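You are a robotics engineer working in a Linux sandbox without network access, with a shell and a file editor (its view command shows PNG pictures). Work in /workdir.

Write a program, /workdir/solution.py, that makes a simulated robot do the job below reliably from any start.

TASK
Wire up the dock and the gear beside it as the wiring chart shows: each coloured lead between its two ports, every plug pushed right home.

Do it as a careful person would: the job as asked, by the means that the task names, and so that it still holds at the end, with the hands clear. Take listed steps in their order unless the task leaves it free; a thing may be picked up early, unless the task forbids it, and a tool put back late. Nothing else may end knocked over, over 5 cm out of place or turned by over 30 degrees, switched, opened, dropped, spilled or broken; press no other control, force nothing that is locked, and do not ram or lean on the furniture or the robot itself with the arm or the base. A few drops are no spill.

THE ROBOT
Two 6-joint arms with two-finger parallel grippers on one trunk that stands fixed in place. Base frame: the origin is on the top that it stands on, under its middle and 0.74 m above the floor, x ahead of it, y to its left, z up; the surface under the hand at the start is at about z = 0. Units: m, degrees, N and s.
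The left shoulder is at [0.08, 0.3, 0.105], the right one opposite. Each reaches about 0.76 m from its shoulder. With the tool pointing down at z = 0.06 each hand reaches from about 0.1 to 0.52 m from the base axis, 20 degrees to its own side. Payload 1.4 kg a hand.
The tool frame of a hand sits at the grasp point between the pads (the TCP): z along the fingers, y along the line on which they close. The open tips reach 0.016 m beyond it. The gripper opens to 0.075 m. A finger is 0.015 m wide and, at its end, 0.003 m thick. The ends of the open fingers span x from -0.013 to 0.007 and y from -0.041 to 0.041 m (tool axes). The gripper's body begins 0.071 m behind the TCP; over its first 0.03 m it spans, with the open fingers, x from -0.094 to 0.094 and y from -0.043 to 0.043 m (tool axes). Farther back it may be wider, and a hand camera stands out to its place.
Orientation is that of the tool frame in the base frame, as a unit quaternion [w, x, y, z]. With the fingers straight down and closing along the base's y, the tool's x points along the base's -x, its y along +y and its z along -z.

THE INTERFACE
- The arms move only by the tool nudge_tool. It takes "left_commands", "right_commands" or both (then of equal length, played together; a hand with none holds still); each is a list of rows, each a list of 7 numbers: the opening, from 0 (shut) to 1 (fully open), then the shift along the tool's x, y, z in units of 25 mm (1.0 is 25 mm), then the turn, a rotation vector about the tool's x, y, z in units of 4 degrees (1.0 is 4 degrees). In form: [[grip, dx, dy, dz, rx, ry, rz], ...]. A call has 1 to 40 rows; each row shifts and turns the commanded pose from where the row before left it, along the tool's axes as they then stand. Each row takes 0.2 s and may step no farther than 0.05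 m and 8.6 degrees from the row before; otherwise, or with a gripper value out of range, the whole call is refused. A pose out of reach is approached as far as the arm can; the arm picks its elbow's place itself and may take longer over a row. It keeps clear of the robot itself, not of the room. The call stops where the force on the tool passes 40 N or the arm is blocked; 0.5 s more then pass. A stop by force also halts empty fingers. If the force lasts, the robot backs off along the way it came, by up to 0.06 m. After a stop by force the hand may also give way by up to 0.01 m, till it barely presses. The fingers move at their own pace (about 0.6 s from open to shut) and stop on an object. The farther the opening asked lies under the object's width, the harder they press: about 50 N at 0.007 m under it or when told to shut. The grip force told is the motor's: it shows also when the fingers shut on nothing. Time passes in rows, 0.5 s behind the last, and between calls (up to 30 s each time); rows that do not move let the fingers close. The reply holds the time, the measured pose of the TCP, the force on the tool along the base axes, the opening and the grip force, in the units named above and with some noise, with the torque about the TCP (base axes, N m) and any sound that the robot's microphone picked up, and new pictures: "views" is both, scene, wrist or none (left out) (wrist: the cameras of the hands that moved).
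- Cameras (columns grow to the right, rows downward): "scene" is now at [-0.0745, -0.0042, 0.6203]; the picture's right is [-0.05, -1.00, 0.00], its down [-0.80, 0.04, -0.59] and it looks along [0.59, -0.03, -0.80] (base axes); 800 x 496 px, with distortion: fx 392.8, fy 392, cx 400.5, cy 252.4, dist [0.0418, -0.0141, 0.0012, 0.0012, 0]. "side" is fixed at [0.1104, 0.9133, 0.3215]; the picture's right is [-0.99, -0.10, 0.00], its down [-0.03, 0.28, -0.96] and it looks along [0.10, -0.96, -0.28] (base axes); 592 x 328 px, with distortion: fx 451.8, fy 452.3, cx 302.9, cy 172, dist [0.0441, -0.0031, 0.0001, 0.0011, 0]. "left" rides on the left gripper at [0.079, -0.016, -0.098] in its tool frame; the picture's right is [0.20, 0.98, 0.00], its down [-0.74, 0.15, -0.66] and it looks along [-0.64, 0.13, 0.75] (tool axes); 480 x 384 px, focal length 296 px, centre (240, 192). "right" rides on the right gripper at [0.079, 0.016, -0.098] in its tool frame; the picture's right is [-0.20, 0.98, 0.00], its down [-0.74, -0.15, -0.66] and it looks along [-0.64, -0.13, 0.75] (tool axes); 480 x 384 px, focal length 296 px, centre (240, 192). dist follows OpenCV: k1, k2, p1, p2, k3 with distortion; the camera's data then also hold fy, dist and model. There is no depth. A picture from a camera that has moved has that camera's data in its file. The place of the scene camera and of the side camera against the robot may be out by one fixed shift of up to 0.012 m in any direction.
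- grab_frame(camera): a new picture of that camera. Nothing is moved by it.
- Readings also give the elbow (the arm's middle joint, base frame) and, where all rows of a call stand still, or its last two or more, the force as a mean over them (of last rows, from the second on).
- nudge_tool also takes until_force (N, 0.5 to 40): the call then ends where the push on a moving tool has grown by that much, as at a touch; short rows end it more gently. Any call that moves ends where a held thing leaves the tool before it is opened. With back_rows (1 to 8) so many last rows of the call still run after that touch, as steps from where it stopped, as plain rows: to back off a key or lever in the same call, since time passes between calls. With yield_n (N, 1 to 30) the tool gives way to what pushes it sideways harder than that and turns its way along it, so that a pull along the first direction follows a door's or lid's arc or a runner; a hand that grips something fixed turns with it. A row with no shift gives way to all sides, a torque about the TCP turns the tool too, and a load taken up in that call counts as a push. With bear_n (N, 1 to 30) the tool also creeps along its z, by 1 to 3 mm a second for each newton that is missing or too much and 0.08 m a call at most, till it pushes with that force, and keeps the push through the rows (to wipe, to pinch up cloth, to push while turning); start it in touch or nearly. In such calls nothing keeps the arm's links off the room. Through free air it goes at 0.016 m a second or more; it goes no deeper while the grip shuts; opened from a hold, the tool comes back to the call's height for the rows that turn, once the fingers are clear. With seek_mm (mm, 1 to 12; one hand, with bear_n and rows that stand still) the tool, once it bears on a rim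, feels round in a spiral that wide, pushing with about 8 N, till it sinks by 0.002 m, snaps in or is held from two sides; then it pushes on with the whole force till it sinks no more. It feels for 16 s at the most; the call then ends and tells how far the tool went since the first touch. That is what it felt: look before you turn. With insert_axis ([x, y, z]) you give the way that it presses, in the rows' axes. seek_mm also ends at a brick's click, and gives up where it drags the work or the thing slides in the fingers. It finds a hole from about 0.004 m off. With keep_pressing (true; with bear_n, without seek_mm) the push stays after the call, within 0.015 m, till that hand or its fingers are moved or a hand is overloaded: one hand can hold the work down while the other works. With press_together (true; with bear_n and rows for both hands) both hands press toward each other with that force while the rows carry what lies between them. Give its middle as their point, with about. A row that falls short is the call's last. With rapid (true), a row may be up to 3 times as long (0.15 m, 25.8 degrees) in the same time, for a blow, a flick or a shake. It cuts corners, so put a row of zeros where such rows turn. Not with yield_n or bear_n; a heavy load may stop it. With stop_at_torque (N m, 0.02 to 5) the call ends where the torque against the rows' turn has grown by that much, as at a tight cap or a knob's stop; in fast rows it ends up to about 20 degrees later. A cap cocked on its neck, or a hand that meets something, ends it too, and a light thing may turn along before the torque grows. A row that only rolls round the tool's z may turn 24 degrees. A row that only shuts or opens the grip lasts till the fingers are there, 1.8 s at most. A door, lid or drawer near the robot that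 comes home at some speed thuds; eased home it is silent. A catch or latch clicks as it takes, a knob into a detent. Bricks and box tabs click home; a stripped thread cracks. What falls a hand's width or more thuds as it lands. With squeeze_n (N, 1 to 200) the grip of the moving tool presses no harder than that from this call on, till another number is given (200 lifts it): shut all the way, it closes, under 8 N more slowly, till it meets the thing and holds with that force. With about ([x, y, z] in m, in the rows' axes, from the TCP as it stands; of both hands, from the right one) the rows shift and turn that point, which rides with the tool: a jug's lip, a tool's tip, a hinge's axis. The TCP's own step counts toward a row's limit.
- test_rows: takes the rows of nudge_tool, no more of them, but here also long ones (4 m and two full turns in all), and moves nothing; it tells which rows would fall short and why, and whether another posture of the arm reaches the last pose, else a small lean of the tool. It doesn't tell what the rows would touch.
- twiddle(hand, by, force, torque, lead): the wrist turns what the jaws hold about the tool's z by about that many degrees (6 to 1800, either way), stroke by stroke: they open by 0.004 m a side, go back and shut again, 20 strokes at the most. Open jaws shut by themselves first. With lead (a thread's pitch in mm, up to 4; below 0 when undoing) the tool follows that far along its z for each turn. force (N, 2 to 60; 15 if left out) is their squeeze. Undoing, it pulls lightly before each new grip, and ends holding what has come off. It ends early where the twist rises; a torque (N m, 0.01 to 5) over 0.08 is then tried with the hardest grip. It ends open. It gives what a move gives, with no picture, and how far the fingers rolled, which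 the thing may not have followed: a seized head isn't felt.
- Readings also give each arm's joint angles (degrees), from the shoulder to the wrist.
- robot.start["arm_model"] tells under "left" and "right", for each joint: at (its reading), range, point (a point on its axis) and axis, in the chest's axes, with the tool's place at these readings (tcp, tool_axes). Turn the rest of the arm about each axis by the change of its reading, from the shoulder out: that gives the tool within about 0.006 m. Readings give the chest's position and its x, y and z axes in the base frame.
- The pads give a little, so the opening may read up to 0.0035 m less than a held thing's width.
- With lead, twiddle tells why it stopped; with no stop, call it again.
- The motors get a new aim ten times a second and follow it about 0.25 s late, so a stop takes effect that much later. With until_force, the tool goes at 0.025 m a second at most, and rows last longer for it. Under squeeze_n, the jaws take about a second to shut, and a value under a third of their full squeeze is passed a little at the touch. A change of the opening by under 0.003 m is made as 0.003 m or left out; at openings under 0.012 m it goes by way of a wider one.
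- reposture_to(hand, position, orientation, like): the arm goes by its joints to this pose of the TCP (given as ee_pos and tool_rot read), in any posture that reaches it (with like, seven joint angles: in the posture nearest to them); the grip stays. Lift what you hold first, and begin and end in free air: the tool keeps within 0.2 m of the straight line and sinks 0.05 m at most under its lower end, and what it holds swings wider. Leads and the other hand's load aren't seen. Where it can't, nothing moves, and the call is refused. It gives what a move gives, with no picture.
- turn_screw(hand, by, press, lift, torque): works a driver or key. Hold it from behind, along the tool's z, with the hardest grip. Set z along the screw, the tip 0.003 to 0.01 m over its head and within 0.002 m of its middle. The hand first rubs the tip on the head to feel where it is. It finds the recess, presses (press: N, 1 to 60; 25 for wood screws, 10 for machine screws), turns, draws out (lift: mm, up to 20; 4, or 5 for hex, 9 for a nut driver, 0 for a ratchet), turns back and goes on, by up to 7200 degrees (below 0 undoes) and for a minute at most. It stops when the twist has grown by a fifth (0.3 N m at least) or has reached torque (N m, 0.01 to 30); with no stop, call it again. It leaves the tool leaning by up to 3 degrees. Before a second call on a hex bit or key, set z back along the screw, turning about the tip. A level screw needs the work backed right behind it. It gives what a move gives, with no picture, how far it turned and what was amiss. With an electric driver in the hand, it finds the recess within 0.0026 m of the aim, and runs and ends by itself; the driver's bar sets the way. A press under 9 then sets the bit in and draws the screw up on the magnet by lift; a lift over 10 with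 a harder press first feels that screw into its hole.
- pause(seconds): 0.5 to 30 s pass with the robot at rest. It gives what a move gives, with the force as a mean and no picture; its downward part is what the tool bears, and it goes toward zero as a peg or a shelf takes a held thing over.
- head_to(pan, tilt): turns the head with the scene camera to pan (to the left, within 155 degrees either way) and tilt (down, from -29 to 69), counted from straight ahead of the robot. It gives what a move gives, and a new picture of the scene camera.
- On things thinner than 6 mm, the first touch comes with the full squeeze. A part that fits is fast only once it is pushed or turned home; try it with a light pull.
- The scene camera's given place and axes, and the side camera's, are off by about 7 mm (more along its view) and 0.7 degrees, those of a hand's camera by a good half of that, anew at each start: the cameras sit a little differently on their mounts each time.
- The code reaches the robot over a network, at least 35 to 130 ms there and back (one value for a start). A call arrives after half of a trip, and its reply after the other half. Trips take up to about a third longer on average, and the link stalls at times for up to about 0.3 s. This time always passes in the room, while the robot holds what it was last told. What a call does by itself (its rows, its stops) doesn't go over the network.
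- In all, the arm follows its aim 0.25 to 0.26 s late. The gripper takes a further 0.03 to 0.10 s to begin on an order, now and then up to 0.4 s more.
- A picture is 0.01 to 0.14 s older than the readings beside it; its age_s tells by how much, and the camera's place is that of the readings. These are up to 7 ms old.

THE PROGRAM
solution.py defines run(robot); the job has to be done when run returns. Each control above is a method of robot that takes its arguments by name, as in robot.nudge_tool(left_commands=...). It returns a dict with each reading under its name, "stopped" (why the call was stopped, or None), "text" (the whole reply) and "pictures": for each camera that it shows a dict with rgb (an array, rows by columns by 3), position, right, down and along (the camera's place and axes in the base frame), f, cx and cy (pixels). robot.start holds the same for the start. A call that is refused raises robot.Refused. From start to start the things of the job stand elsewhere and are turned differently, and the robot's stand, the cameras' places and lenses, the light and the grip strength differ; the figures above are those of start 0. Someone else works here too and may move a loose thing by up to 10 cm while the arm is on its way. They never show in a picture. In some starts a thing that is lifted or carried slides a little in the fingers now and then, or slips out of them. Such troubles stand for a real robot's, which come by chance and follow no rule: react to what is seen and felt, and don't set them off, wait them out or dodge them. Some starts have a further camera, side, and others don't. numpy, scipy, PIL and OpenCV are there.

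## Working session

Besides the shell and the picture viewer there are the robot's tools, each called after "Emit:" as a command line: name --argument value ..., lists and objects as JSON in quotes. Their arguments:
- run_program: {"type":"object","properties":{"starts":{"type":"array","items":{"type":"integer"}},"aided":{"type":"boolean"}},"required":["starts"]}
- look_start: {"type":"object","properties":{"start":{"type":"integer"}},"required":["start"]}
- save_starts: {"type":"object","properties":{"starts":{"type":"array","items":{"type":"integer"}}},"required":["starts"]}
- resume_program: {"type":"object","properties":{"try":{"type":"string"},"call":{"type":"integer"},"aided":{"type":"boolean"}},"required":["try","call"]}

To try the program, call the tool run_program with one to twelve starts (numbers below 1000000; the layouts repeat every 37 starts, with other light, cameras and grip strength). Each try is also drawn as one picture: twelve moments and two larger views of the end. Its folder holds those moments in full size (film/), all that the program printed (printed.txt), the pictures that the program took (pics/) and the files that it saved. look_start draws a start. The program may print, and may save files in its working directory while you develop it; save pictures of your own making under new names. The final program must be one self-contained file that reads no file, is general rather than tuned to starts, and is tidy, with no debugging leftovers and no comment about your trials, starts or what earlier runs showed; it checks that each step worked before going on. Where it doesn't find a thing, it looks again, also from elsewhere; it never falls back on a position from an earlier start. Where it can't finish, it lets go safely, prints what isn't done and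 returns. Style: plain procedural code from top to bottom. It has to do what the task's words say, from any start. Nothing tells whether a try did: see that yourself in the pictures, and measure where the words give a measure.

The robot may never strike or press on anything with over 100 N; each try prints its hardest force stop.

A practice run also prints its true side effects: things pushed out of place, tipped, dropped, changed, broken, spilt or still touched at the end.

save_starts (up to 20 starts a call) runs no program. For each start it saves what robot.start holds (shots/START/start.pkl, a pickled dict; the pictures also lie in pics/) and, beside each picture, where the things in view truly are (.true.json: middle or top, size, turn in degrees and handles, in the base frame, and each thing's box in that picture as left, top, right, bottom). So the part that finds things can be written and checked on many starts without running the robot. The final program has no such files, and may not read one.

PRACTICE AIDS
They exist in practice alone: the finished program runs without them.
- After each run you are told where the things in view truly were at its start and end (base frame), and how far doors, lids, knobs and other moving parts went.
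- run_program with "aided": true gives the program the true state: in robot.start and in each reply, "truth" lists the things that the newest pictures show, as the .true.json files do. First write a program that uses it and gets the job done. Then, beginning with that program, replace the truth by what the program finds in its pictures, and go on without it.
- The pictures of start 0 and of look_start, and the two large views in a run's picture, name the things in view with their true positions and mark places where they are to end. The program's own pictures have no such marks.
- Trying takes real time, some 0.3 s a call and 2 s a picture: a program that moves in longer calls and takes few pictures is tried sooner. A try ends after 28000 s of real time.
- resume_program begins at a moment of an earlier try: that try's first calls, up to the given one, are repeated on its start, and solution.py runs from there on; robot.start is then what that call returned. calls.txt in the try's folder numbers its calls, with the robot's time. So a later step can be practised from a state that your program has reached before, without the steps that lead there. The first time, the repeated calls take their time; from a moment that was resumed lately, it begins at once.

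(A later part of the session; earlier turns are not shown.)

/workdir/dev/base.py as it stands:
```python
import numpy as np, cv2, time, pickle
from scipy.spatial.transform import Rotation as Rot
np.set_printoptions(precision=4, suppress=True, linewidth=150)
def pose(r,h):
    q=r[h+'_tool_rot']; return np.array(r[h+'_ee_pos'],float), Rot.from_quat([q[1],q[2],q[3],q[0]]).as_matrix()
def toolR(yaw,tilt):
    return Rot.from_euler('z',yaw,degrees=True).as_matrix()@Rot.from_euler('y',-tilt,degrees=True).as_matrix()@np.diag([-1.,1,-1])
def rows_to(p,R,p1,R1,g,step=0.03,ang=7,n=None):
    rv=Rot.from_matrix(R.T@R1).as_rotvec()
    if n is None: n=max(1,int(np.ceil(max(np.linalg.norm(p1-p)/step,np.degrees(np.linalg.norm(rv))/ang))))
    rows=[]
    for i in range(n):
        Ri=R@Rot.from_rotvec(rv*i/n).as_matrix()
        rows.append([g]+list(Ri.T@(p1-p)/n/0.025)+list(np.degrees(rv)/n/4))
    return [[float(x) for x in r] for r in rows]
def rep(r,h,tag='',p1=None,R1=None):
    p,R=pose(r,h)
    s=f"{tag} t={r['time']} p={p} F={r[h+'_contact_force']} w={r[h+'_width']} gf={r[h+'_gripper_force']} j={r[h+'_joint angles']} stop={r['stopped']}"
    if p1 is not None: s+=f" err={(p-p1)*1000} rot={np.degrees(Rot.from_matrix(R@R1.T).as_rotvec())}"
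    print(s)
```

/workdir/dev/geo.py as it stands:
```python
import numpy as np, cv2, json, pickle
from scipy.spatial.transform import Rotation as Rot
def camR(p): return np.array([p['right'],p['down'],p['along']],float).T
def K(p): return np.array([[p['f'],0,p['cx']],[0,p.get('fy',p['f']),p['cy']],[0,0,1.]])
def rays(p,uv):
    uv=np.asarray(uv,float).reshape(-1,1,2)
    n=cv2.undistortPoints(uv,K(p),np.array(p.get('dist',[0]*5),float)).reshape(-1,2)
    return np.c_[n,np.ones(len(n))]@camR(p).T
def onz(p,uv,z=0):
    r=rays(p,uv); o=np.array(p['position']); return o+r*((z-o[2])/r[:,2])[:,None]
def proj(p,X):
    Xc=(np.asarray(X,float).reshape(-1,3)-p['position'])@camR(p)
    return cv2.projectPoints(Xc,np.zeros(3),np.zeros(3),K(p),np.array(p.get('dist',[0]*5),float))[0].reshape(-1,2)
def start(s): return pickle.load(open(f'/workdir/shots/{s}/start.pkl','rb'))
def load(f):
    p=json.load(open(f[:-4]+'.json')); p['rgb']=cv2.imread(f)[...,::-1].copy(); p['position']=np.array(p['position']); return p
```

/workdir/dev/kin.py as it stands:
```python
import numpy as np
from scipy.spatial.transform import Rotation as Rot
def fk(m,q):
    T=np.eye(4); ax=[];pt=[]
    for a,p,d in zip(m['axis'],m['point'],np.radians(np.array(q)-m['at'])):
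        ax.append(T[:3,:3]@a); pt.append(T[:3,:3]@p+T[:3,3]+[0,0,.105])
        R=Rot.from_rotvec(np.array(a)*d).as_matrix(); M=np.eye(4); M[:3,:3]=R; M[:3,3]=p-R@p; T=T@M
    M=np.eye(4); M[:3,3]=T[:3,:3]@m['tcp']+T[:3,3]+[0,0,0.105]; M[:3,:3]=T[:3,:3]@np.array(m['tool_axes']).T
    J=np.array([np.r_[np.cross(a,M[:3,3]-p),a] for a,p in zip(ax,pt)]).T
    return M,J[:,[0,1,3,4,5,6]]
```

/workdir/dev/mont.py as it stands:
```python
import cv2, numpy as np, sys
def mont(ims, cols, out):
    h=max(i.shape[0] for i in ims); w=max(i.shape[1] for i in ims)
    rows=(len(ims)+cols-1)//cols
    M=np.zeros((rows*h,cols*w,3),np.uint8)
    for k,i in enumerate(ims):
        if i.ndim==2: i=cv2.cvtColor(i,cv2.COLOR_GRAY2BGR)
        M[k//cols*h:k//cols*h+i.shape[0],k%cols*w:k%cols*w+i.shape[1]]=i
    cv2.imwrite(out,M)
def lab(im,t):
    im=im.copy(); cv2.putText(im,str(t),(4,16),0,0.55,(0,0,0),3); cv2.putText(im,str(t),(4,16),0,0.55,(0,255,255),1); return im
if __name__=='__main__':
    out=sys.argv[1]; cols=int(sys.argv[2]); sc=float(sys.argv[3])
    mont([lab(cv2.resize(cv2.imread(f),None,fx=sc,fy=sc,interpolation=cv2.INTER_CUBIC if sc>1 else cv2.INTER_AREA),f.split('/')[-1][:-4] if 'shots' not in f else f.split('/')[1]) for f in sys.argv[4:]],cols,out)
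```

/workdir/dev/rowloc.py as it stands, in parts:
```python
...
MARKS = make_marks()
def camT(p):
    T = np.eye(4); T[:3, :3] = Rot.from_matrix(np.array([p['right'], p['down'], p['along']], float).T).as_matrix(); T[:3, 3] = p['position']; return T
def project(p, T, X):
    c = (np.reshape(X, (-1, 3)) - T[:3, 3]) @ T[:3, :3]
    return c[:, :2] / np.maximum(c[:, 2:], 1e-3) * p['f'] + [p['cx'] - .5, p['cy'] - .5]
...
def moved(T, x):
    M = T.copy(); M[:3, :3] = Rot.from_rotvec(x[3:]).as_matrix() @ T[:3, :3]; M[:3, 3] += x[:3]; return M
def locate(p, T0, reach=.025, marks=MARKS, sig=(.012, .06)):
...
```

View /workdir/v/a.png

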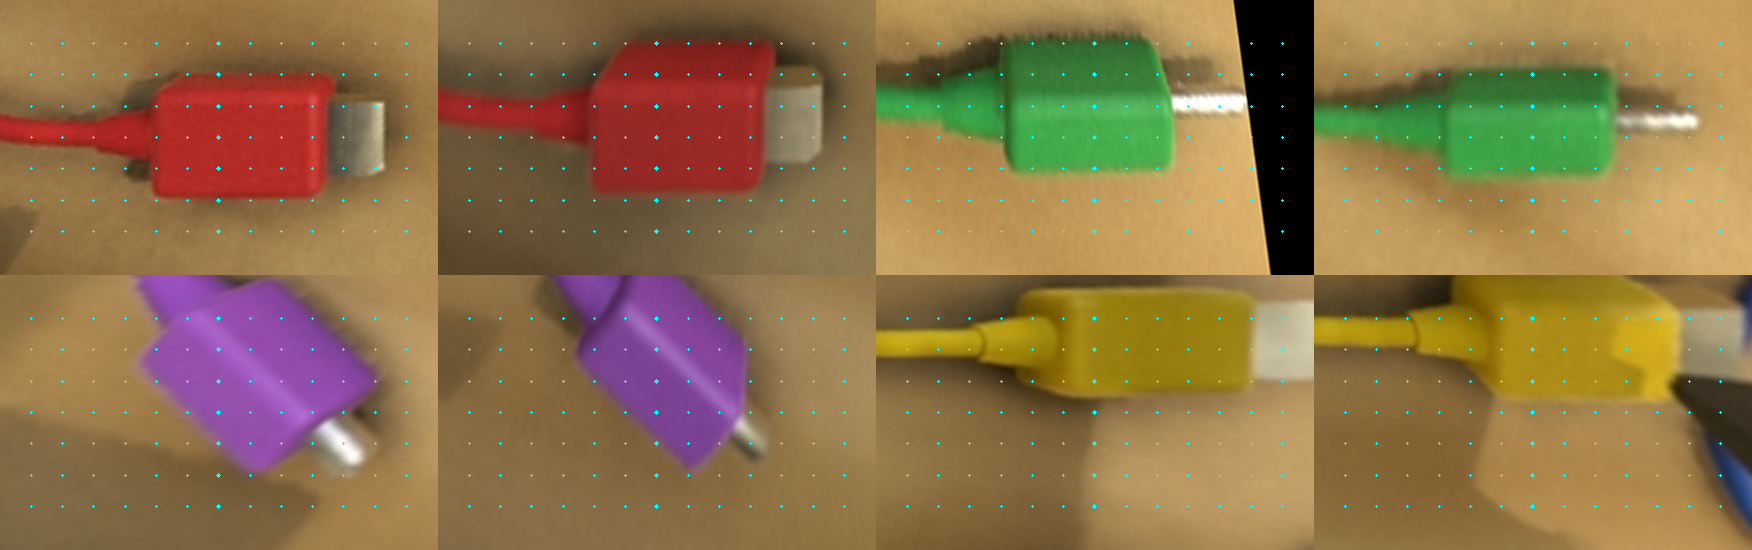

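```bash
cd /workdir/dev; cat > cal1.py <<'E'
from geo import *
from base import pose
from rowloc import *
from kin import *
import glob
np.set_printoptions(precision=2,suppress=True,linewidth=160)
ROW=np.eye(4); ROW[:3,3]=[0.47,0.117,0]
data=[]
for d in ('005','006','007'):
    log=pickle.load(open(f'../runs/{d}_start0/log.pkl','rb'))
    for f in sorted(glob.glob(f'../runs/{d}_start0/pics/*t.png')):
        p=load(f); h='left' if 'left' in f else 'right'
        rr=[r for r in log if h in r['pictures'] and np.allclose(r['pictures'][h]['position'],p['position'],atol=6e-5)]
        if not rr: continue
        r=rr[0]
        if abs(r[h+'_contact_force'][2])>5 or (r['stopped'] and d!='007') or 'out of' in r['text'] or f[-13:-10] in ('100','101'): continue
        o=locate(p,np.linalg.inv(ROW)@camT(p))
        if o is None or len(o[1])<6: continue
        M,J=fk(log[0]['arm_model'][h],r[h+'_joint angles']); P,R=pose(r,h); M[:3,3]=P; M[:3,:3]=R
        data.append((h,f,p,M,J,o,r[h+'_joint angles'],log[0]['arm_model'][h]))
print(len(data),sum(d[0]=='left' for d in data))
def tau(m,q):
    out=np.zeros(6)
    T=np.eye(4); ax=[];pt=[]
    for a,p,d in zip(m['axis'],m['point'],np.radians(np.array(q)-m['at'])):
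        ax.append(T[:3,:3]@a); pt.append(T[:3,:3]@p+T[:3,3])
        R=Rot.from_rotvec(np.array(a)*d).as_matrix(); M=np.eye(4); M[:3,:3]=R; M[:3,3]=p-R@p; T=T@M
    z=T[:3,:3]@np.array(m['tool_axes'])[2]
    ms=[(1,1.2,(pt[1]+pt[3])/2),(3,1.0,(pt[3]+pt[4])/2),(4,.45,(pt[4]+pt[5])/2),(5,.4,pt[6]),(6,.6,pt[6]+z*.05)]
    return np.array([sum(ax[j]@np.cross(c-pt[j],[0,0,-9.8*w]) for k,w,c in ms if k>=j) for j in (0,1,3,4,5,6)])
TA=[tau(d[7],d[6]) for d in data]
def pred(x,i,sag):
    h,f,p,M,J,o=data[i][:6]; k=3+12*(h=='right')
    e=J@(x[k:k+6]+(x[27:33]*TA[i] if sag else 0)); T=moved(M,e)@moved(np.eye(4),x[k+6:k+12])@np.linalg.inv(M)@camT(p)
    return np.linalg.inv(moved(ROW,[x[0],x[1],0,0,0,x[2]]))@T
for sag in (0,1):
    def res(x):
        out=[]
        for i,d in enumerate(data):
            X=np.array([MARKS[j][0] for j in d[5][1]]); out.append((project(d[2],pred(x,i,sag),X)-d[5][2]).ravel()/np.sqrt(len(X)))
        s=np.r_[.02,.02,.05,[.04]*6,[.004]*3,[.007]*3,[.04]*6,[.004]*3,[.007]*3,[.005]*6]
        return np.concatenate(out+[x/s*.5])
    x=least_squares(res,np.zeros(33),x_scale=.01).x
    print('row',x[:2]*1000,np.degrees(x[2])); 
    for k in (3,15): print(np.degrees(x[k:k+6]),x[k+6:k+9]*1000,np.degrees(x[k+9:k+12]))
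    print('sag deg/Nm',np.degrees(x[27:]))
    E=[]
    for i,d in enumerate(data):
        A=pred(x,i,sag); B=d[5][0]; c=np.linalg.inv(camT(d[2]))@d[3]
        E.append(np.r_[((B@c)[:3,3]-(A@c)[:3,3])*1000,np.degrees(Rot.from_matrix(B[:3,:3]@A[:3,:3].T).as_rotvec())])
    E=np.array(E); print('rms',np.sqrt((E**2).mean(0)),'max',abs(E).max(0))
print(np.min(TA,0),np.max(TA,0))
E
python3 cal1.py; python3 - <<'E'
from geo import *
from mont import *
ims=[]
for s in range(0,12):
    p=start(s)['pictures']['left']
    ims.append(lab(cv2.resize(p['rgb'][100:200,120:360,::-1],None,fx=1.3,fy=1.3),s))
mont(ims,4,'../v/a.png')
E
```

```text
101 65
row [-6.52  2.02] 0.49096182250403964
[-0.56  0.85  0.46  1.45 -0.2  -3.67] [ 1.41  1.35 -3.57] [ 0.53 -0.63  0.17]
[ 0.59  0.73  0.55  0.17  1.47 -1.29] [ 0.46  3.91 -2.93] [ 0.37 -0.41 -0.06]
sag deg/Nm [0. 0. 0. 0. 0. 0.]
rms [2.17 0.83 2.62 0.15 1.7  0.28] max [5.   2.48 5.08 0.49 2.31 0.8 ]
row [-5.6   2.74] 0.480300371114712
[-0.57  0.15 -0.36  1.54 -0.27 -3.7 ] [ 0.71  1.91 -0.38] [ 0.33 -0.66  0.14]
[ 0.59 -0.11 -0.15  0.06  1.44 -1.3 ] [0.26 4.78 0.3 ] [ 0.52 -0.25 -0.08]
sag deg/Nm [-0.    0.04  0.13  0.61  0.96  0.  ]
rms [1.68 0.89 2.57 0.19 1.61 0.28] max [3.99 2.67 4.91 0.52 2.19 0.77]
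[ 0.    2.86  4.61 -0.08 -0.33 -0.  ] [ 0.   11.98  5.51  1.19  0.13  0.  ]
```

View /workdir/v/a.png

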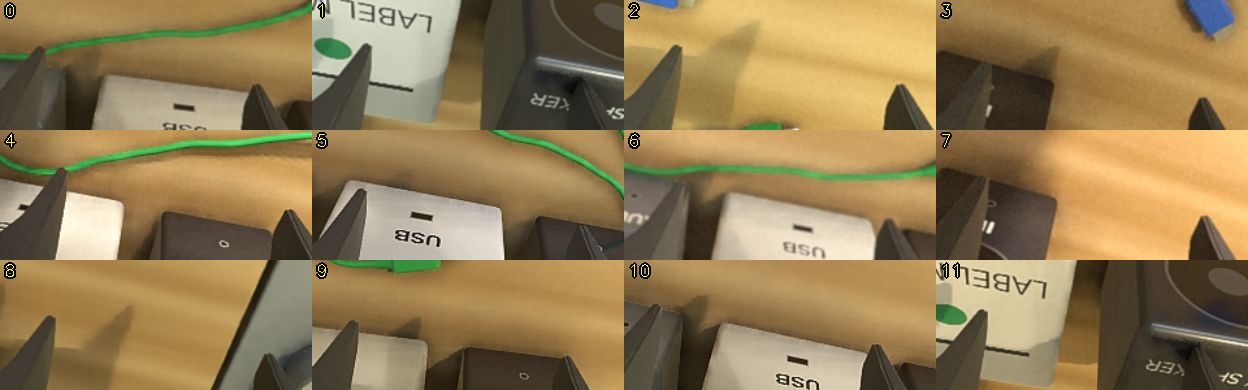

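```bash
cd /workdir/dev; cat >> cal1.py <<'E'
for i,d in enumerate(data):
    if d[0]=='left' and (i%2==0 or '007' in d[1]): print(d[1][8:11],d[1][-12:-9],len(d[5][1]),E[i].round(1),np.degrees(np.linalg.solve(d[4],np.r_[E[i,:3]/1000,np.radians(E[i,3:])])).round(1),'tilt %.0f'%np.degrees(np.arcsin(-d[3][2,0])),TA[i][3].round(2))
E
python3 cal1.py | tail -52
```

```text
[-0.57  0.15 -0.36  1.54 -0.27 -3.7 ] [ 0.71  1.91 -0.38] [ 0.33 -0.66  0.14]
[ 0.59 -0.11 -0.15  0.06  1.44 -1.3 ] [0.26 4.78 0.3 ] [ 0.52 -0.25 -0.08]
sag deg/Nm [-0.    0.04  0.13  0.61  0.96  0.  ]
rms [1.68 0.89 2.57 0.19 1.61 0.28] max [3.99 2.67 4.91 0.52 2.19 0.77]
[ 0.    2.86  4.61 -0.08 -0.33 -0.  ] [ 0.   11.98  5.51  1.19  0.13  0.  ]
005 000 13 [-1.1 -0.7 -1.8  0.1 -1.5 -0.1] [ 0.2 -1.8  2.8 -2.5  0.1  0.1] tilt 0 0.1
005 019 10 [ 0.5  0.4 -0.5  0.  -1.7  0.2] [ 0.  -0.9  1.9 -2.7  0.2  0.1] tilt 35 0.93
005 022 14 [ 0.6  1.3 -0.   0.3 -1.4  0.3] [ 0.1 -0.7  1.5 -1.9  0.9  0.1] tilt 31 0.76
005 034 19 [-1.2 -0.7 -1.6  0.4 -1.7  0.3] [ 0.6 -1.2  2.5 -1.9  1.3  1.1] tilt 14 0.07
005 036 15 [-2.4 -0.4 -1.5  0.4 -1.6  0.4] [ 0.5 -1.6  2.8 -2.1  1.   0.9] tilt 14 0.23
005 039 9 [-4.  -0.3 -1.7  0.2 -1.8  0.4] [ 0.3 -2.5  3.9 -2.9  0.6  0.6] tilt 14 0.42
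005 052 7 [-2.8 -0.7 -3.2  0.2 -1.6  0.3] [ 0.2 -2.   3.1 -2.6  0.3  0.5] tilt 9 0.41
005 055 7 [-2.5 -1.9 -2.6  0.2 -1.6  0.3] [ 0.4 -1.8  2.8 -2.3  0.4  0.7] tilt 9 0.42
005 057 7 [-2.7 -1.5 -3.   0.2 -1.6  0.3] [ 0.3 -1.9  3.  -2.4  0.3  0.6] tilt 10 0.42
005 059 7 [-2.3 -1.7 -3.2  0.2 -1.5  0.3] [ 0.4 -1.7  2.8 -2.2  0.4  0.7] tilt 9 0.41
005 062 7 [-2.5 -2.2 -3.3  0.2 -1.6  0.2] [ 0.5 -1.8  3.  -2.4  0.4  0.7] tilt 9 0.42
005 064 7 [-2.3 -2.7 -3.4  0.3 -1.5  0.3] [ 0.6 -1.7  2.9 -2.3  0.4  0.9] tilt 10 0.42
005 067 7 [-2.6 -1.  -3.1  0.2 -1.5  0.4] [ 0.2 -1.7  2.8 -2.3  0.3  0.7] tilt 10 0.42
005 069 7 [-2.6 -0.9 -3.2  0.3 -1.5  0.6] [ 0.3 -1.6  2.7 -2.2  0.5  0.9] tilt 10 0.42
005 071 7 [-3.1 -0.1 -3.4  0.2 -1.6  0.4] [ 0.1 -2.   3.2 -2.6  0.3  0.5] tilt 10 0.42
005 074 7 [-3.2 -0.1 -3.3  0.1 -1.7  0.4] [ 0.1 -2.1  3.3 -2.7  0.2  0.5] tilt 10 0.43
005 076 7 [-2.8 -1.  -3.1  0.2 -1.6  0.4] [ 0.2 -1.9  3.1 -2.5  0.3  0.6] tilt 10 0.43
005 079 7 [-2.9 -1.7 -2.9  0.2 -1.6  0.3] [ 0.4 -2.   3.  -2.4  0.4  0.7] tilt 10 0.43
007 000 13 [-1.1 -0.7 -1.8  0.1 -1.5 -0.1] [ 0.2 -1.8  2.8 -2.5  0.1  0.1] tilt 0 0.1
007 010 6 [-0.5 -1.  -2.3  0.1 -1.   0.5] [-0.  -0.8  1.7 -1.9 -0.2  0.6] tilt 19 0.54
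007 015 6 [-0.4 -0.2 -2.5 -0.  -1.1  0.7] [-0.2 -0.7  1.8 -2.3 -0.2  0.7] tilt 29 0.76
007 029 10 [ 0.3 -0.1 -3.4 -0.1 -1.6  0. ] [ 0.  -1.2  2.1 -2.5 -0.   0. ] tilt 21 0.63
007 031 7 [ 0.6 -0.2 -3.4  0.1 -1.5  0.1] [ 0.  -1.1  2.  -2.4  0.   0.2] tilt -6 -0.08
007 034 10 [-0.7  0.7 -3.5 -0.  -1.2  0.1] [-0.2 -1.1  1.9 -2.  -0.  -0. ] tilt 21 0.63
007 036 6 [ 0.7 -0.6 -1.2  0.1 -1.6  0.2] [ 0.1 -1.1  2.  -2.5  0.1  0.3] tilt 19 0.58
007 039 12 [-0.1  0.2 -3.5 -0.  -1.4  0.1] [-0.  -1.2  2.1 -2.4  0.   0.1] tilt 22 0.65
007 044 11 [ 0.   0.4 -3.8 -0.1 -1.4  0.1] [-0.1 -1.1  2.2 -2.5 -0.  -0. ] tilt 22 0.66
007 049 14 [-0.1  0.5 -3.  -0.  -1.6  0.1] [-0.1 -1.3  2.2 -2.4  0.   0. ] tilt 22 0.65
007 051 6 [ 0.1 -0.3 -1.6  0.  -1.6  0.2] [ 0.1 -0.4  1.9 -3.1  0.1  0.3] tilt 48 1.19
007 054 15 [-0.9  0.1 -3.5  0.1 -2.   0. ] [ 0.7 -1.4  2.8 -2.8  1.4  0.3] tilt 22 0.57
007 057 12 [-2.3 -2.1  1.   0.  -1.3 -0.2] [ 0.5 -2.3  3.6 -2.6  0.5  0.4] tilt -6 -0.04
007 060 16 [-2.  -0.5 -3.9  0.3 -1.4  0.1] [ 0.8 -1.   2.2 -2.1  1.2  0.5] tilt 20 0.53
007 062 14 [-0.1 -1.  -0.1  0.  -1.6 -0.2] [ 0.4 -1.3  2.1 -2.3  0.7  0. ] tilt 17 0.52
007 065 15 [-1.2 -0.7 -3.3  0.1 -1.4  0. ] [ 0.7 -1.   2.1 -2.1  1.1  0.4] tilt 21 0.55
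007 067 13 [-0.1  0.1 -0.9  0.1 -1.4 -0. ] [ 0.3 -0.9  1.8 -2.1  0.7 -0.1] tilt 29 0.76
007 070 14 [-0.5 -0.5 -4.2  0.5 -1.8  0.5] [ 0.9 -0.8  2.1 -2.2  1.8  0.9] tilt 22 0.57
007 072 15 [ 0.  -0.8 -0.6  0.1 -1.6 -0.1] [ 0.4 -0.7  1.9 -2.7  0.8 -0.2] tilt 40 0.96
007 075 15 [-0.3 -0.1 -4.1  0.3 -2.2  0.5] [ 0.9 -1.2  2.6 -2.9  1.9  0.8] tilt 22 0.59
007 077 15 [-0.  -0.5 -0.4  0.1 -1.7 -0. ] [ 0.5 -0.5  1.8 -2.9  1.  -0.3] tilt 48 1.08
007 080 14 [ 0.2  0.4 -4.9  0.1 -1.8 -0.2] [ 0.3 -1.3  2.6 -3.1  0.7 -0.1] tilt 20 0.61
007 085 14 [-0.4 -0.6 -4.5 -0.1 -1.5 -0.3] [ 0.3 -1.2  2.4 -2.7  0.4 -0.1] tilt 19 0.56
007 087 15 [ 1.2  0.3 -4.6  0.1 -1.9  0.2] [ 0.5 -0.5  2.2 -3.3  1.1  0.2] tilt 29 0.75
007 090 16 [ 0.  -0.3 -4.6  0.1 -2.2 -0.2] [ 0.5 -1.6  2.9 -3.3  0.9  0.1] tilt 21 0.6
007 092 17 [ 0.6 -1.  -4.6  0.1 -1.8  0. ] [ 0.8  0.2  2.1 -3.8  1.3  0. ] tilt 44 0.99
007 095 15 [ 0.2  0.3 -4.5  0.1 -2.  -0.2] [ 0.3 -1.5  2.7 -3.1  0.7 -0.1] tilt 20 0.59
007 097 17 [ 0.5 -0.8 -4.7  0.1 -1.7 -0. ] [ 0.8  0.7  2.1 -4.2  1.3 -0.2] tilt 51 1.08
007 100 16 [ 0.  -0.  -4.1  0.1 -2.  -0.2] [ 0.4 -1.5  2.7 -3.1  0.7 -0.1] tilt 21 0.61
```

```bash
cd /workdir/dev; python3 - <<'E'
s=open('cal1.py').read()
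s=s[:s.index("for sag in (0,1):")]
s+='''
def res(x,sag):
    out=[]
    for i,d in enumerate(data):
        X=np.array([MARKS[j][0]+(MARKS[j][3]>=0)*np.array([x[33],0,x[34]]) for j in d[5][1]]); out.append((project(d[2],pred(x,i,sag),X)-d[5][2]).ravel()/np.sqrt(len(X)))
    s=np.r_[.02,.02,.05,[.04]*6,[.004]*3,[.007]*3,[.04]*6,[.004]*3,[.007]*3,[.005]*6,.01,.01]
    return np.concatenate(out+[x/s*.5])
# free-pose fit of label depth
def fitfree(dx,dz):
    tot=0; Ts=[]
    for d in data:
        X=np.array([MARKS[j][0]+(MARKS[j][3]>=0)*np.array([dx,0,dz]) for j in d[5][1]])
        r=least_squares(lambda y:np.r_[(project(d[2],moved(d[5][0],y),X)-d[5][2]).ravel(),y*1],np.zeros(6),x_scale=.01); tot+=r.cost; Ts.append(moved(d[5][0],r.x))
    return tot,Ts
for sag in (0,1):
    r=least_squares(res,np.zeros(35),x_scale=.01,args=(sag,)); x=r.x
    print('cost',r.cost,'row',x[:2]*1000,np.degrees(x[2]),'label',x[33:]*1000); 
    for k in (3,15): print(np.degrees(x[k:k+6]),x[k+6:k+9]*1000,np.degrees(x[k+9:k+12]))
    print('sag deg/Nm',np.degrees(x[27:33]))
    for dx,dz in ((x[33],x[34]),(.0006,0),(-.0006,0)):
        tot,Ts=fitfree(dx,dz); E=[]
        for i,d in enumerate(data):
            A=pred(x,i,sag); B=Ts[i]; c=np.linalg.inv(camT(d[2]))@d[3]
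            E.append(np.r_[((B@c)[:3,3]-(A@c)[:3,3])*1000,np.degrees(Rot.from_matrix(B[:3,:3]@A[:3,:3].T).as_rotvec())])
        E=np.array(E); print('%.1f'%tot,'mean',E.mean(0),'sd',E.std(0))
'''
open('cal2.py','w').write(s)
E
python3 cal2.py
```

```text
101 65
cost 112.35753637146935 row [-7.17  2.01] 0.48735064197724454 label [ 0.73 -0.04]
[-0.54  0.9   0.42  1.48 -0.17 -3.66] [ 1.47  1.4  -3.77] [ 0.57 -0.58  0.17]
[ 0.6   0.77  0.57  0.15  1.5  -1.28] [ 0.22  3.9  -3.41] [ 0.32 -0.19 -0.06]
sag deg/Nm [-0. -0.  0.  0.  0. -0.]
10.8 mean [ 0.12 -0.15 -0.04  0.04  0.05  0.07] sd [0.57 0.71 0.62 0.14 0.34 0.23]
10.8 mean [-0.21 -0.14 -0.36  0.03 -0.24  0.07] sd [0.65 0.71 0.68 0.14 0.34 0.23]
10.8 mean [-3.51 -0.14 -4.52  0.03 -3.48  0.07] sd [3.29 0.71 2.37 0.14 0.35 0.23]
cost 103.29969824042293 row [-6.28  2.69] 0.4709722201749597 label [ 0.73 -0.05]
[-0.55  0.21 -0.4   1.57 -0.24 -3.69] [ 0.74  1.97 -0.7 ] [ 0.38 -0.6   0.14]
[ 0.59 -0.07 -0.13  0.03  1.48 -1.29] [ 0.14  4.76 -0.19] [ 0.46 -0.02 -0.08]
sag deg/Nm [ 0.    0.04  0.13  0.61  0.9  -0.  ]
11.0 mean [ 0.37 -0.2  -0.08  0.07  0.08  0.06] sd [0.64 0.73 0.65 0.14 0.34 0.23]
10.8 mean [ 0.06 -0.18 -0.34  0.07 -0.17  0.05] sd [0.56 0.72 0.7  0.14 0.35 0.23]
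10.8 mean [-3.24 -0.19 -4.5   0.06 -3.42  0.06] sd [2.89 0.72 2.33 0.14 0.35 0.23]
```

```bash
cd /workdir; ls; ls dev runs; cat dev/base.py; cat dev/kin.py; cat dev/exp.py
```

```text
dev
pics
runs
shots
solution.py
start0
v
dev:
ba.pkl
ba.py
base.py
cal1.py
cal2.py
exp.py
geo.py
kin.py
mont.py
rowloc.py
wm.py

runs:
002_start1
004_start0
005_start0
006_start0
007_start0
import numpy as np, cv2, time, pickle
from scipy.spatial.transform import Rotation as Rot
np.set_printoptions(precision=4, suppress=True, linewidth=150)
def pose(r,h):
    q=r[h+'_tool_rot']; return np.array(r[h+'_ee_pos'],float), Rot.from_quat([q[1],q[2],q[3],q[0]]).as_matrix()
def toolR(yaw,tilt):
    return Rot.from_euler('z',yaw,degrees=True).as_matrix()@Rot.from_euler('y',-tilt,degrees=True).as_matrix()@np.diag([-1.,1,-1])
def rows_to(p,R,p1,R1,g,step=0.03,ang=7,n=None):
    rv=Rot.from_matrix(R.T@R1).as_rotvec()
    if n is None: n=max(1,int(np.ceil(max(np.linalg.norm(p1-p)/step,np.degrees(np.linalg.norm(rv))/ang))))
    rows=[]
    for i in range(n):
        Ri=R@Rot.from_rotvec(rv*i/n).as_matrix()
        rows.append([g]+list(Ri.T@(p1-p)/n/0.025)+list(np.degrees(rv)/n/4))
    return [[float(x) for x in r] for r in rows]
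def rep(r,h,tag='',p1=None,R1=None):
    p,R=pose(r,h)
    s=f"{tag} t={r['time']} p={p} F={r[h+'_contact_force']} w={r[h+'_width']} gf={r[h+'_gripper_force']} j={r[h+'_joint angles']} stop={r['stopped']}"
    if p1 is not None: s+=f" err={(p-p1)*1000} rot={np.degrees(Rot.from_matrix(R@R1.T).as_rotvec())}"
    print(s)
import numpy as np
from scipy.spatial.transform import Rotation as Rot
def fk(m,q):
    T=np.eye(4); ax=[];pt=[]
    for a,p,d in zip(m['axis'],m['point'],np.radians(np.array(q)-m['at'])):
        ax.append(T[:3,:3]@a); pt.append(T[:3,:3]@p+T[:3,3]+[0,0,.105])
        R=Rot.from_rotvec(np.array(a)*d).as_matrix(); M=np.eye(4); M[:3,:3]=R; M[:3,3]=p-R@p; T=T@M
    M=np.eye(4); M[:3,3]=T[:3,:3]@m['tcp']+T[:3,3]+[0,0,0.105]; M[:3,:3]=T[:3,:3]@np.array(m['tool_axes']).T
    J=np.array([np.r_[np.cross(a,M[:3,3]-p),a] for a,p in zip(ax,pt)]).T
    return M,J[:,[0,1,3,4,5,6]]
S={}
def T_of(p,R):
    T=np.eye(4); T[:3,:3]=R; T[:3,3]=p; return T
def init(robot):
    S.update(robot=robot,r=robot.start,log=[robot.start],cmd={h:pose(robot.start,h) for h in ('left','right')},D={h:np.eye(4) for h in ('left','right')},ROW=T_of([.47,.117,0],np.eye(3)))
def call(h,rows,views='none',**kw):
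    r=S['robot'].nudge_tool(**{h+'_commands':rows,'views':views},**kw); S['r']=r; S['log'].append(r)
    if r['stopped'] or 'out of reach' in r['text']: S['cmd'][h]=pose(r,h)
    for l in r['text'].split('\n'):
        k=l.split(':')[0]
        if not (k.startswith(('left_','right_','chest','head','time','picture')) or 'joints allow' in k): print('   >>',l[:400])
    return r
def go(h,p1,R1,g=1,views='none',hold=2,n=None,step=.03,**kw):
    "p1,R1: true pose in the row frame"
    T=np.linalg.inv(S['D'][h])@S['ROW']@T_of(p1,R1)
    rows=rows_to(*S['cmd'][h],T[:3,3],T[:3,:3],g,n=n,step=step)+[[g,0,0,0,0,0,0]]*hold
    S['cmd'][h]=(T[:3,3],T[:3,:3])
    return call(h,rows,views,**kw)
def true(h,r=None):
    return np.linalg.inv(S['ROW'])@S['D'][h]@T_of(*pose(r or S['r'],h))
def see(h):
    p=S['r']['pictures'][h]; T0=np.linalg.inv(S['ROW'])@S['D'][h]@camT(p)
    o=locate(p,T0)
    if o is None or len(o[1])<4: print('no fix'); return 0
    S['D'][h]=S['ROW']@o[0]@np.linalg.inv(camT(p)); return len(o[1])
def show(h,tag=''):
    T=true(h); r=S['r']; R=T[:3,:3]
    print(tag,'t',r['time'],'p',(T[:3,3]*1000).round(1),'tilt %.1f roll %.1f yaw %.1f'%tuple(np.degrees([np.arcsin(-R[2,0]),np.arcsin(R[2,1]),np.arctan2(-R[0,1],R[1,1])])),'F',r[h+'_contact_force'],'w',r[h+'_width'],r[h+'_gripper_force'])
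def done():
    for r in S['log']:
        for p in r['pictures'].values(): p.pop('rgb',None)
    pickle.dump(S['log'],open('log.pkl','wb'))
```

```bash
cd /workdir; cat dev/rowloc.py; cat dev/geo.py; cat dev/mont.py; cat dev/wm.py
```

```text
import numpy as np, cv2
from scipy.spatial.transform import Rotation as Rot
from scipy.optimize import least_squares
FONT = {
    'I': (4.0, [[2, 0, 2, 10]]),
    'N': (10.5, [[1.9, 0, 1.9, 10, 2.2, 10, 8.2, 0, 8.6, 0, 8.6, 10]]),
    'U': (10.5, [[1.9, 10, 1.9, 3.6, 2.8, 1.4, 5.2, .7, 7.6, 1.4, 8.5, 3.6, 8.5, 10]]),
    'S': (9.7, [[7.8, 7.8, 6.9, 9, 4.8, 9.3, 2.6, 8.8, 1.9, 7.3, 2.9, 5.8, 6.9, 4.5, 8.1, 2.9, 7.3, 1.2, 4.8, .7, 2.4, 1.2, 1.5, 2.4]]),
    'B': (10.5, [[2, 5.2, 6.5, 5.2, 8.3, 4.4, 8.8, 2.9, 8.2, 1.4, 6.3, .8, 2, .8, 2, 9.2, 6, 9.2, 7.6, 8.7, 8.1, 7.4, 7.6, 6, 6, 5.2]]),
    'A': (10.5, [[1.4, 0, 5.2, 10, 9.1, 0], [2.7, 3.3, 7.8, 3.3]]),
    'D': (10.5, [[2, .8, 2, 9.2, 5, 9.2, 7.5, 8.3, 8.8, 6, 8.8, 4, 7.5, 1.7, 5, .8, 2, .8]]),
    'O': (11.3, [[5.6, .7, 3.1, 1.5, 1.7, 3.8, 1.7, 6.2, 3.1, 8.5, 5.6, 9.3, 8.2, 8.5, 9.6, 6.2, 9.6, 3.8, 8.2, 1.5, 5.6, .7]]),
    'L': (8.9, [[2, 10, 2, .8, 7.6, .8]]),
    'C': (10.5, [[8.8, 7.5, 7.7, 8.8, 5.6, 9.3, 3.2, 8.6, 1.7, 6.2, 1.7, 3.8, 3.2, 1.4, 5.6, .7, 7.8, 1.3, 9, 2.8]]),
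    'V': (9.7, [[1.2, 10, 4.8, 0, 8.5, 10]]),
    '1': (8.1, [[1.7, 7.8, 4.4, 9.5, 4.4, .7], [1.7, .7, 7, .7]]),
    '2': (8.1, [[1.6, 7.6, 2.4, 9, 4.1, 9.3, 5.8, 8.8, 6.4, 7.2, 5.5, 5.4, 2.6, 3, 1.4, .8, 6.8, .8]]),
    '9': (8.1, [[6.4, 6, 5.4, 4.5, 3.8, 4.1, 2.1, 4.8, 1.5, 6.7, 2.2, 8.7, 3.9, 9.3, 5.8, 8.5, 6.6, 5.2, 5.8, 1.6, 3.9, .7, 1.9, 1.7]]),
    ' ': (4.0, [])}
# kind, y, label, cap, label dy, label z, face shade
PORTS = [['audio', .330, 'IN', .0099, 0, .04615, 50], ['usb', .210, 'USB', .0094, .0001, .04615, 190], ['audio', .100, 'AUDIO', .00836, .0002, .04615, 90],
         ['usb', .050, 'USB 1', .0091, .0002, .04615, 90], ['usb', 0., 'USB 2', .0091, .0002, .04615, 90], ['lan', -.050, 'LAN', .0097, .0002, .04615, 90], ['dc', -.100, 'DC', .0094, .0002, .04615, 90],
         ['usb', -.1822, 'USB', .0094, .0001, .04615, 50], ['lan', -.2673, 'LAN', .0097, .0002, .04615, 190], ['dc', -.3233, 'DC', .0094, .0002, .04615, 190],
         ['dc', -.4115, '19 V', .0095, .0002, .04615, 50], ['dc', -.4635, '12 V', .0095, .0002, .04615, 50]]
PORT_Z = .025
HOLE = {'audio': (.0044, .0044), 'usb': (.0128, .0054), 'lan': (.0126, .009), 'dc': (.0064, .0064)}
RES = .0004
def make_marks(PORTS=PORTS):
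    marks = []
    k = 8 / RES
    for n, (kind, y, text, cap, dy, z, shade) in enumerate(PORTS):
        s = cap / 10
        left = y + dy + s * sum(FONT[c][0] for c in text) / 2
        edges = np.cumsum([0] + [FONT[c][0] for c in text])
        sheet = np.zeros((int(.02 * k), int(.06 * k)), np.uint8)
        for c, e in zip(text, edges):
            for line in FONT[c][1]:
                pts = np.reshape(line, (-1, 2)) + [e, -5]
                cv2.polylines(sheet, [np.int32(pts * [s * k, -s * k] + [.006 * k, .01 * k])], False, 255, int(1.85 * s * k))
        sheet[:int((.01 - 5.1 * s) * k)] = sheet[int((.01 + 5.1 * s) * k):] = 0
        sheet = cv2.GaussianBlur(cv2.resize(sheet, None, fx=1 / 8, fy=1 / 8, interpolation=cv2.INTER_AREA).astype(np.float32), (0, 0), .9)
        for j, (c, e) in enumerate(zip(text, edges)):
            if c != ' ':
                a = int(round((.006 + (e - .6) * s) / RES)); b = int(round((.006 + (e + FONT[c][0] + .6) * s) / RES))
                if c == 'I': a, b = a - 3, b + 3
                patch = sheet[7:43, a:b] * (1 if shade < 128 else -1)
                marks.append((np.array([0, left + .006 - (a + b) / 2 * RES, z]), patch, n, j))
        w, h = HOLE[kind]
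        W, H = 2 * int((w / 2 + .003) / RES), 2 * int((h / 2 + .003) / RES)
        gy, gx = (np.mgrid[:H * 8, :W * 8] + .5 - np.array([H * 4, W * 4])[:, None, None]) / k
        out = np.hypot(gx, gy) - w / 2 if w == h else np.maximum(abs(gx) - w / 2, abs(gy) - h / 2)
        patch = np.where(out < 0, 42, np.where(out < .0006, 150, shade)).astype(np.float32)
        marks.append((np.array([0, y, PORT_Z]), cv2.GaussianBlur(cv2.resize(patch, (W, H), interpolation=cv2.INTER_AREA), (0, 0), .9), n, -1))
    return marks
MARKS = make_marks()
def camT(p):
    T = np.eye(4); T[:3, :3] = Rot.from_matrix(np.array([p['right'], p['down'], p['along']], float).T).as_matrix(); T[:3, 3] = p['position']; return T
def project(p, T, X):
    c = (np.reshape(X, (-1, 3)) - T[:3, 3]) @ T[:3, :3]
    return c[:, :2] / np.maximum(c[:, 2:], 1e-3) * p['f'] + [p['cx'] - .5, p['cy'] - .5]
def front_view(p, gray, T, y0, z0, w, h):
    K = np.array([[p['f'], 0, p['cx'] - .5], [0, p['f'], p['cy'] - .5], [0, 0, 1]])
    H = K @ T[:3, :3].T @ np.c_[[0, -RES, 0], [0, 0, -RES], np.array([0, y0 + RES * (w - 1) / 2, z0 + RES * (h - 1) / 2]) - T[:3, 3]]
    return cv2.warpPerspective(gray, H, (w, h), flags=cv2.INTER_CUBIC | cv2.WARP_INVERSE_MAP, borderMode=cv2.BORDER_REPLICATE)
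def match_marks(p, gray, T, reach, peaks, least, marks):
    found = []
    m = int(reach / RES)
    for i, (at, patch, _, _) in enumerate(marks):
        u, v = project(p, T, at)[0]
        edge = 6 - reach * 1000
        if not (edge < u < gray.shape[1] - edge and edge < v < gray.shape[0] - edge) or np.linalg.norm(at - T[:3, 3]) > .33: continue
        view = front_view(p, gray, T, at[1], at[2], patch.shape[1] + 2 * m, patch.shape[0] + 2 * m)
        score = cv2.matchTemplate(view, patch, cv2.TM_CCOEFF_NORMED)
        top = (score == cv2.dilate(score, np.ones((7, 7)))) & (score > least)
        top[[0, -1]] = top[:, [0, -1]] = False
        for r, c in sorted(zip(*np.nonzero(top)), key=lambda rc: -score[rc])[:peaks]:
            a, b = score[r, c - 1:c + 2], score[r - 1:r + 2, c]
            dc = (a[0] - a[2]) / (2 * (a[0] - 2 * a[1] + a[2]) - 1e-9); dr = (b[0] - b[2]) / (2 * (b[0] - 2 * b[1] + b[2]) - 1e-9)
            found.append((i, at[1], at[2], at[1] - (c + dc - m) * RES, at[2] - (r + dr - m) * RES, score[r, c]))
    return np.array(found).reshape(-1, 6)
def moved(T, x):
    M = T.copy(); M[:3, :3] = Rot.from_rotvec(x[3:]).as_matrix() @ T[:3, :3]; M[:3, 3] += x[:3]; return M
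def locate(p, T0, reach=.025, marks=MARKS, sig=(.012, .06)):
    gray = cv2.cvtColor(p['rgb'], cv2.COLOR_RGB2GRAY).astype(np.float32)
    f = match_marks(p, gray, T0, reach, 4, .55, marks)
    if len(f) < 3: return None
    a, b = f[:, 1] + 1j * f[:, 2], f[:, 3] + 1j * f[:, 4]
    i, j = np.nonzero(np.triu(abs(a[:, None] - a) > .008))
    s = (b[i] - b[j]) / (a[i] - a[j])
    ok = abs(s - 1) < .16
    if not ok.any(): return None
    i, s = i[ok], s[ok]
    miss = abs(b[i, None] + s[:, None] * (a - a[i, None]) - b)
    tol = .001 + .03 * abs(a - a[i, None])
    best = np.argmax(((miss < tol) * (f[:, 5] - .45)).sum(1))
    f = f[miss[best] < tol[best]]
    T, x = T0, np.zeros(6)
    for rnd in range(4):
        if len(f) < 3: return None
        X = np.c_[0 * f[:, 0], f[:, 1:3]]; uv = project(p, T, np.c_[0 * f[:, 0], f[:, 3:5]])
        w = ((f[:, 5] - .5) / .4)[:, None] / (1. if rnd == 0 else .25)
        def res(x):
            e = ((project(p, moved(T0, x), X) - uv) * w)
            n = np.linalg.norm(e, axis=1, keepdims=True) + 1e-9
            return np.r_[(e * np.sqrt(4 * np.log1p(n ** 2 / 4)) / n).ravel(), x[:3] / sig[0], x[3:] / sig[1]]
        x = least_squares(res, x, x_scale=[.001] * 3 + [.01] * 3).x
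        T = moved(T0, x)
        if rnd < 3: f = match_marks(p, gray, T, (.004, .002, .0016)[rnd], 1, .72, marks)
    err = np.linalg.norm(project(p, T, X) - uv, axis=1)
    good = err < 1
    return T, f[good, 0].astype(int), uv[good], f[good, 5], err[good]
import numpy as np, cv2, json, pickle
from scipy.spatial.transform import Rotation as Rot
def camR(p): return np.array([p['right'],p['down'],p['along']],float).T
def K(p): return np.array([[p['f'],0,p['cx']],[0,p.get('fy',p['f']),p['cy']],[0,0,1.]])
def rays(p,uv):
    uv=np.asarray(uv,float).reshape(-1,1,2)
    n=cv2.undistortPoints(uv,K(p),np.array(p.get('dist',[0]*5),float)).reshape(-1,2)
    return np.c_[n,np.ones(len(n))]@camR(p).T
def onz(p,uv,z=0):
    r=rays(p,uv); o=np.array(p['position']); return o+r*((z-o[2])/r[:,2])[:,None]
def proj(p,X):
    Xc=(np.asarray(X,float).reshape(-1,3)-p['position'])@camR(p)
    return cv2.projectPoints(Xc,np.zeros(3),np.zeros(3),K(p),np.array(p.get('dist',[0]*5),float))[0].reshape(-1,2)
def start(s): return pickle.load(open(f'/workdir/shots/{s}/start.pkl','rb'))
def load(f):
    p=json.load(open(f[:-4]+'.json')); p['rgb']=cv2.imread(f)[...,::-1].copy(); p['position']=np.array(p['position']); return p
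import cv2, numpy as np, sys
def mont(ims, cols, out):
    h=max(i.shape[0] for i in ims); w=max(i.shape[1] for i in ims)
    rows=(len(ims)+cols-1)//cols
    M=np.zeros((rows*h,cols*w,3),np.uint8)
    for k,i in enumerate(ims):
        if i.ndim==2: i=cv2.cvtColor(i,cv2.COLOR_GRAY2BGR)
        M[k//cols*h:k//cols*h+i.shape[0],k%cols*w:k%cols*w+i.shape[1]]=i
    cv2.imwrite(out,M)
def lab(im,t):
    im=im.copy(); cv2.putText(im,str(t),(4,16),0,0.55,(0,0,0),3); cv2.putText(im,str(t),(4,16),0,0.55,(0,255,255),1); return im
if __name__=='__main__':
    out=sys.argv[1]; cols=int(sys.argv[2]); sc=float(sys.argv[3])
    mont([lab(cv2.resize(cv2.imread(f),None,fx=sc,fy=sc,interpolation=cv2.INTER_CUBIC if sc>1 else cv2.INTER_AREA),f.split('/')[-1][:-4] if 'shots' not in f else f.split('/')[1]) for f in sys.argv[4:]],cols,out)
import sys,cv2,glob
from mont import *
out=sys.argv[1]; cols=int(sys.argv[2]); sc=float(sys.argv[3]); d=sys.argv[4]
fs=[]
for a in sys.argv[5:]:
    if '-' in a:
        lo,hi=map(int,a.split('-'))
        for n in range(lo,hi+1): fs+=sorted(glob.glob(f'{d}/pics/{n:03d}_left.png')+glob.glob(f'{d}/pics/{n:03d}_right.png'))
    else: fs+=sorted(glob.glob(f'{d}/pics/{int(a):03d}_left.png')+glob.glob(f'{d}/pics/{int(a):03d}_right.png'))
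mont([lab(cv2.resize(cv2.imread(f)[::-1,::-1],None,fx=sc,fy=sc,interpolation=cv2.INTER_CUBIC if sc>1 else cv2.INTER_AREA),f.split('/')[-1][:-4]) for f in fs],cols,out)
```

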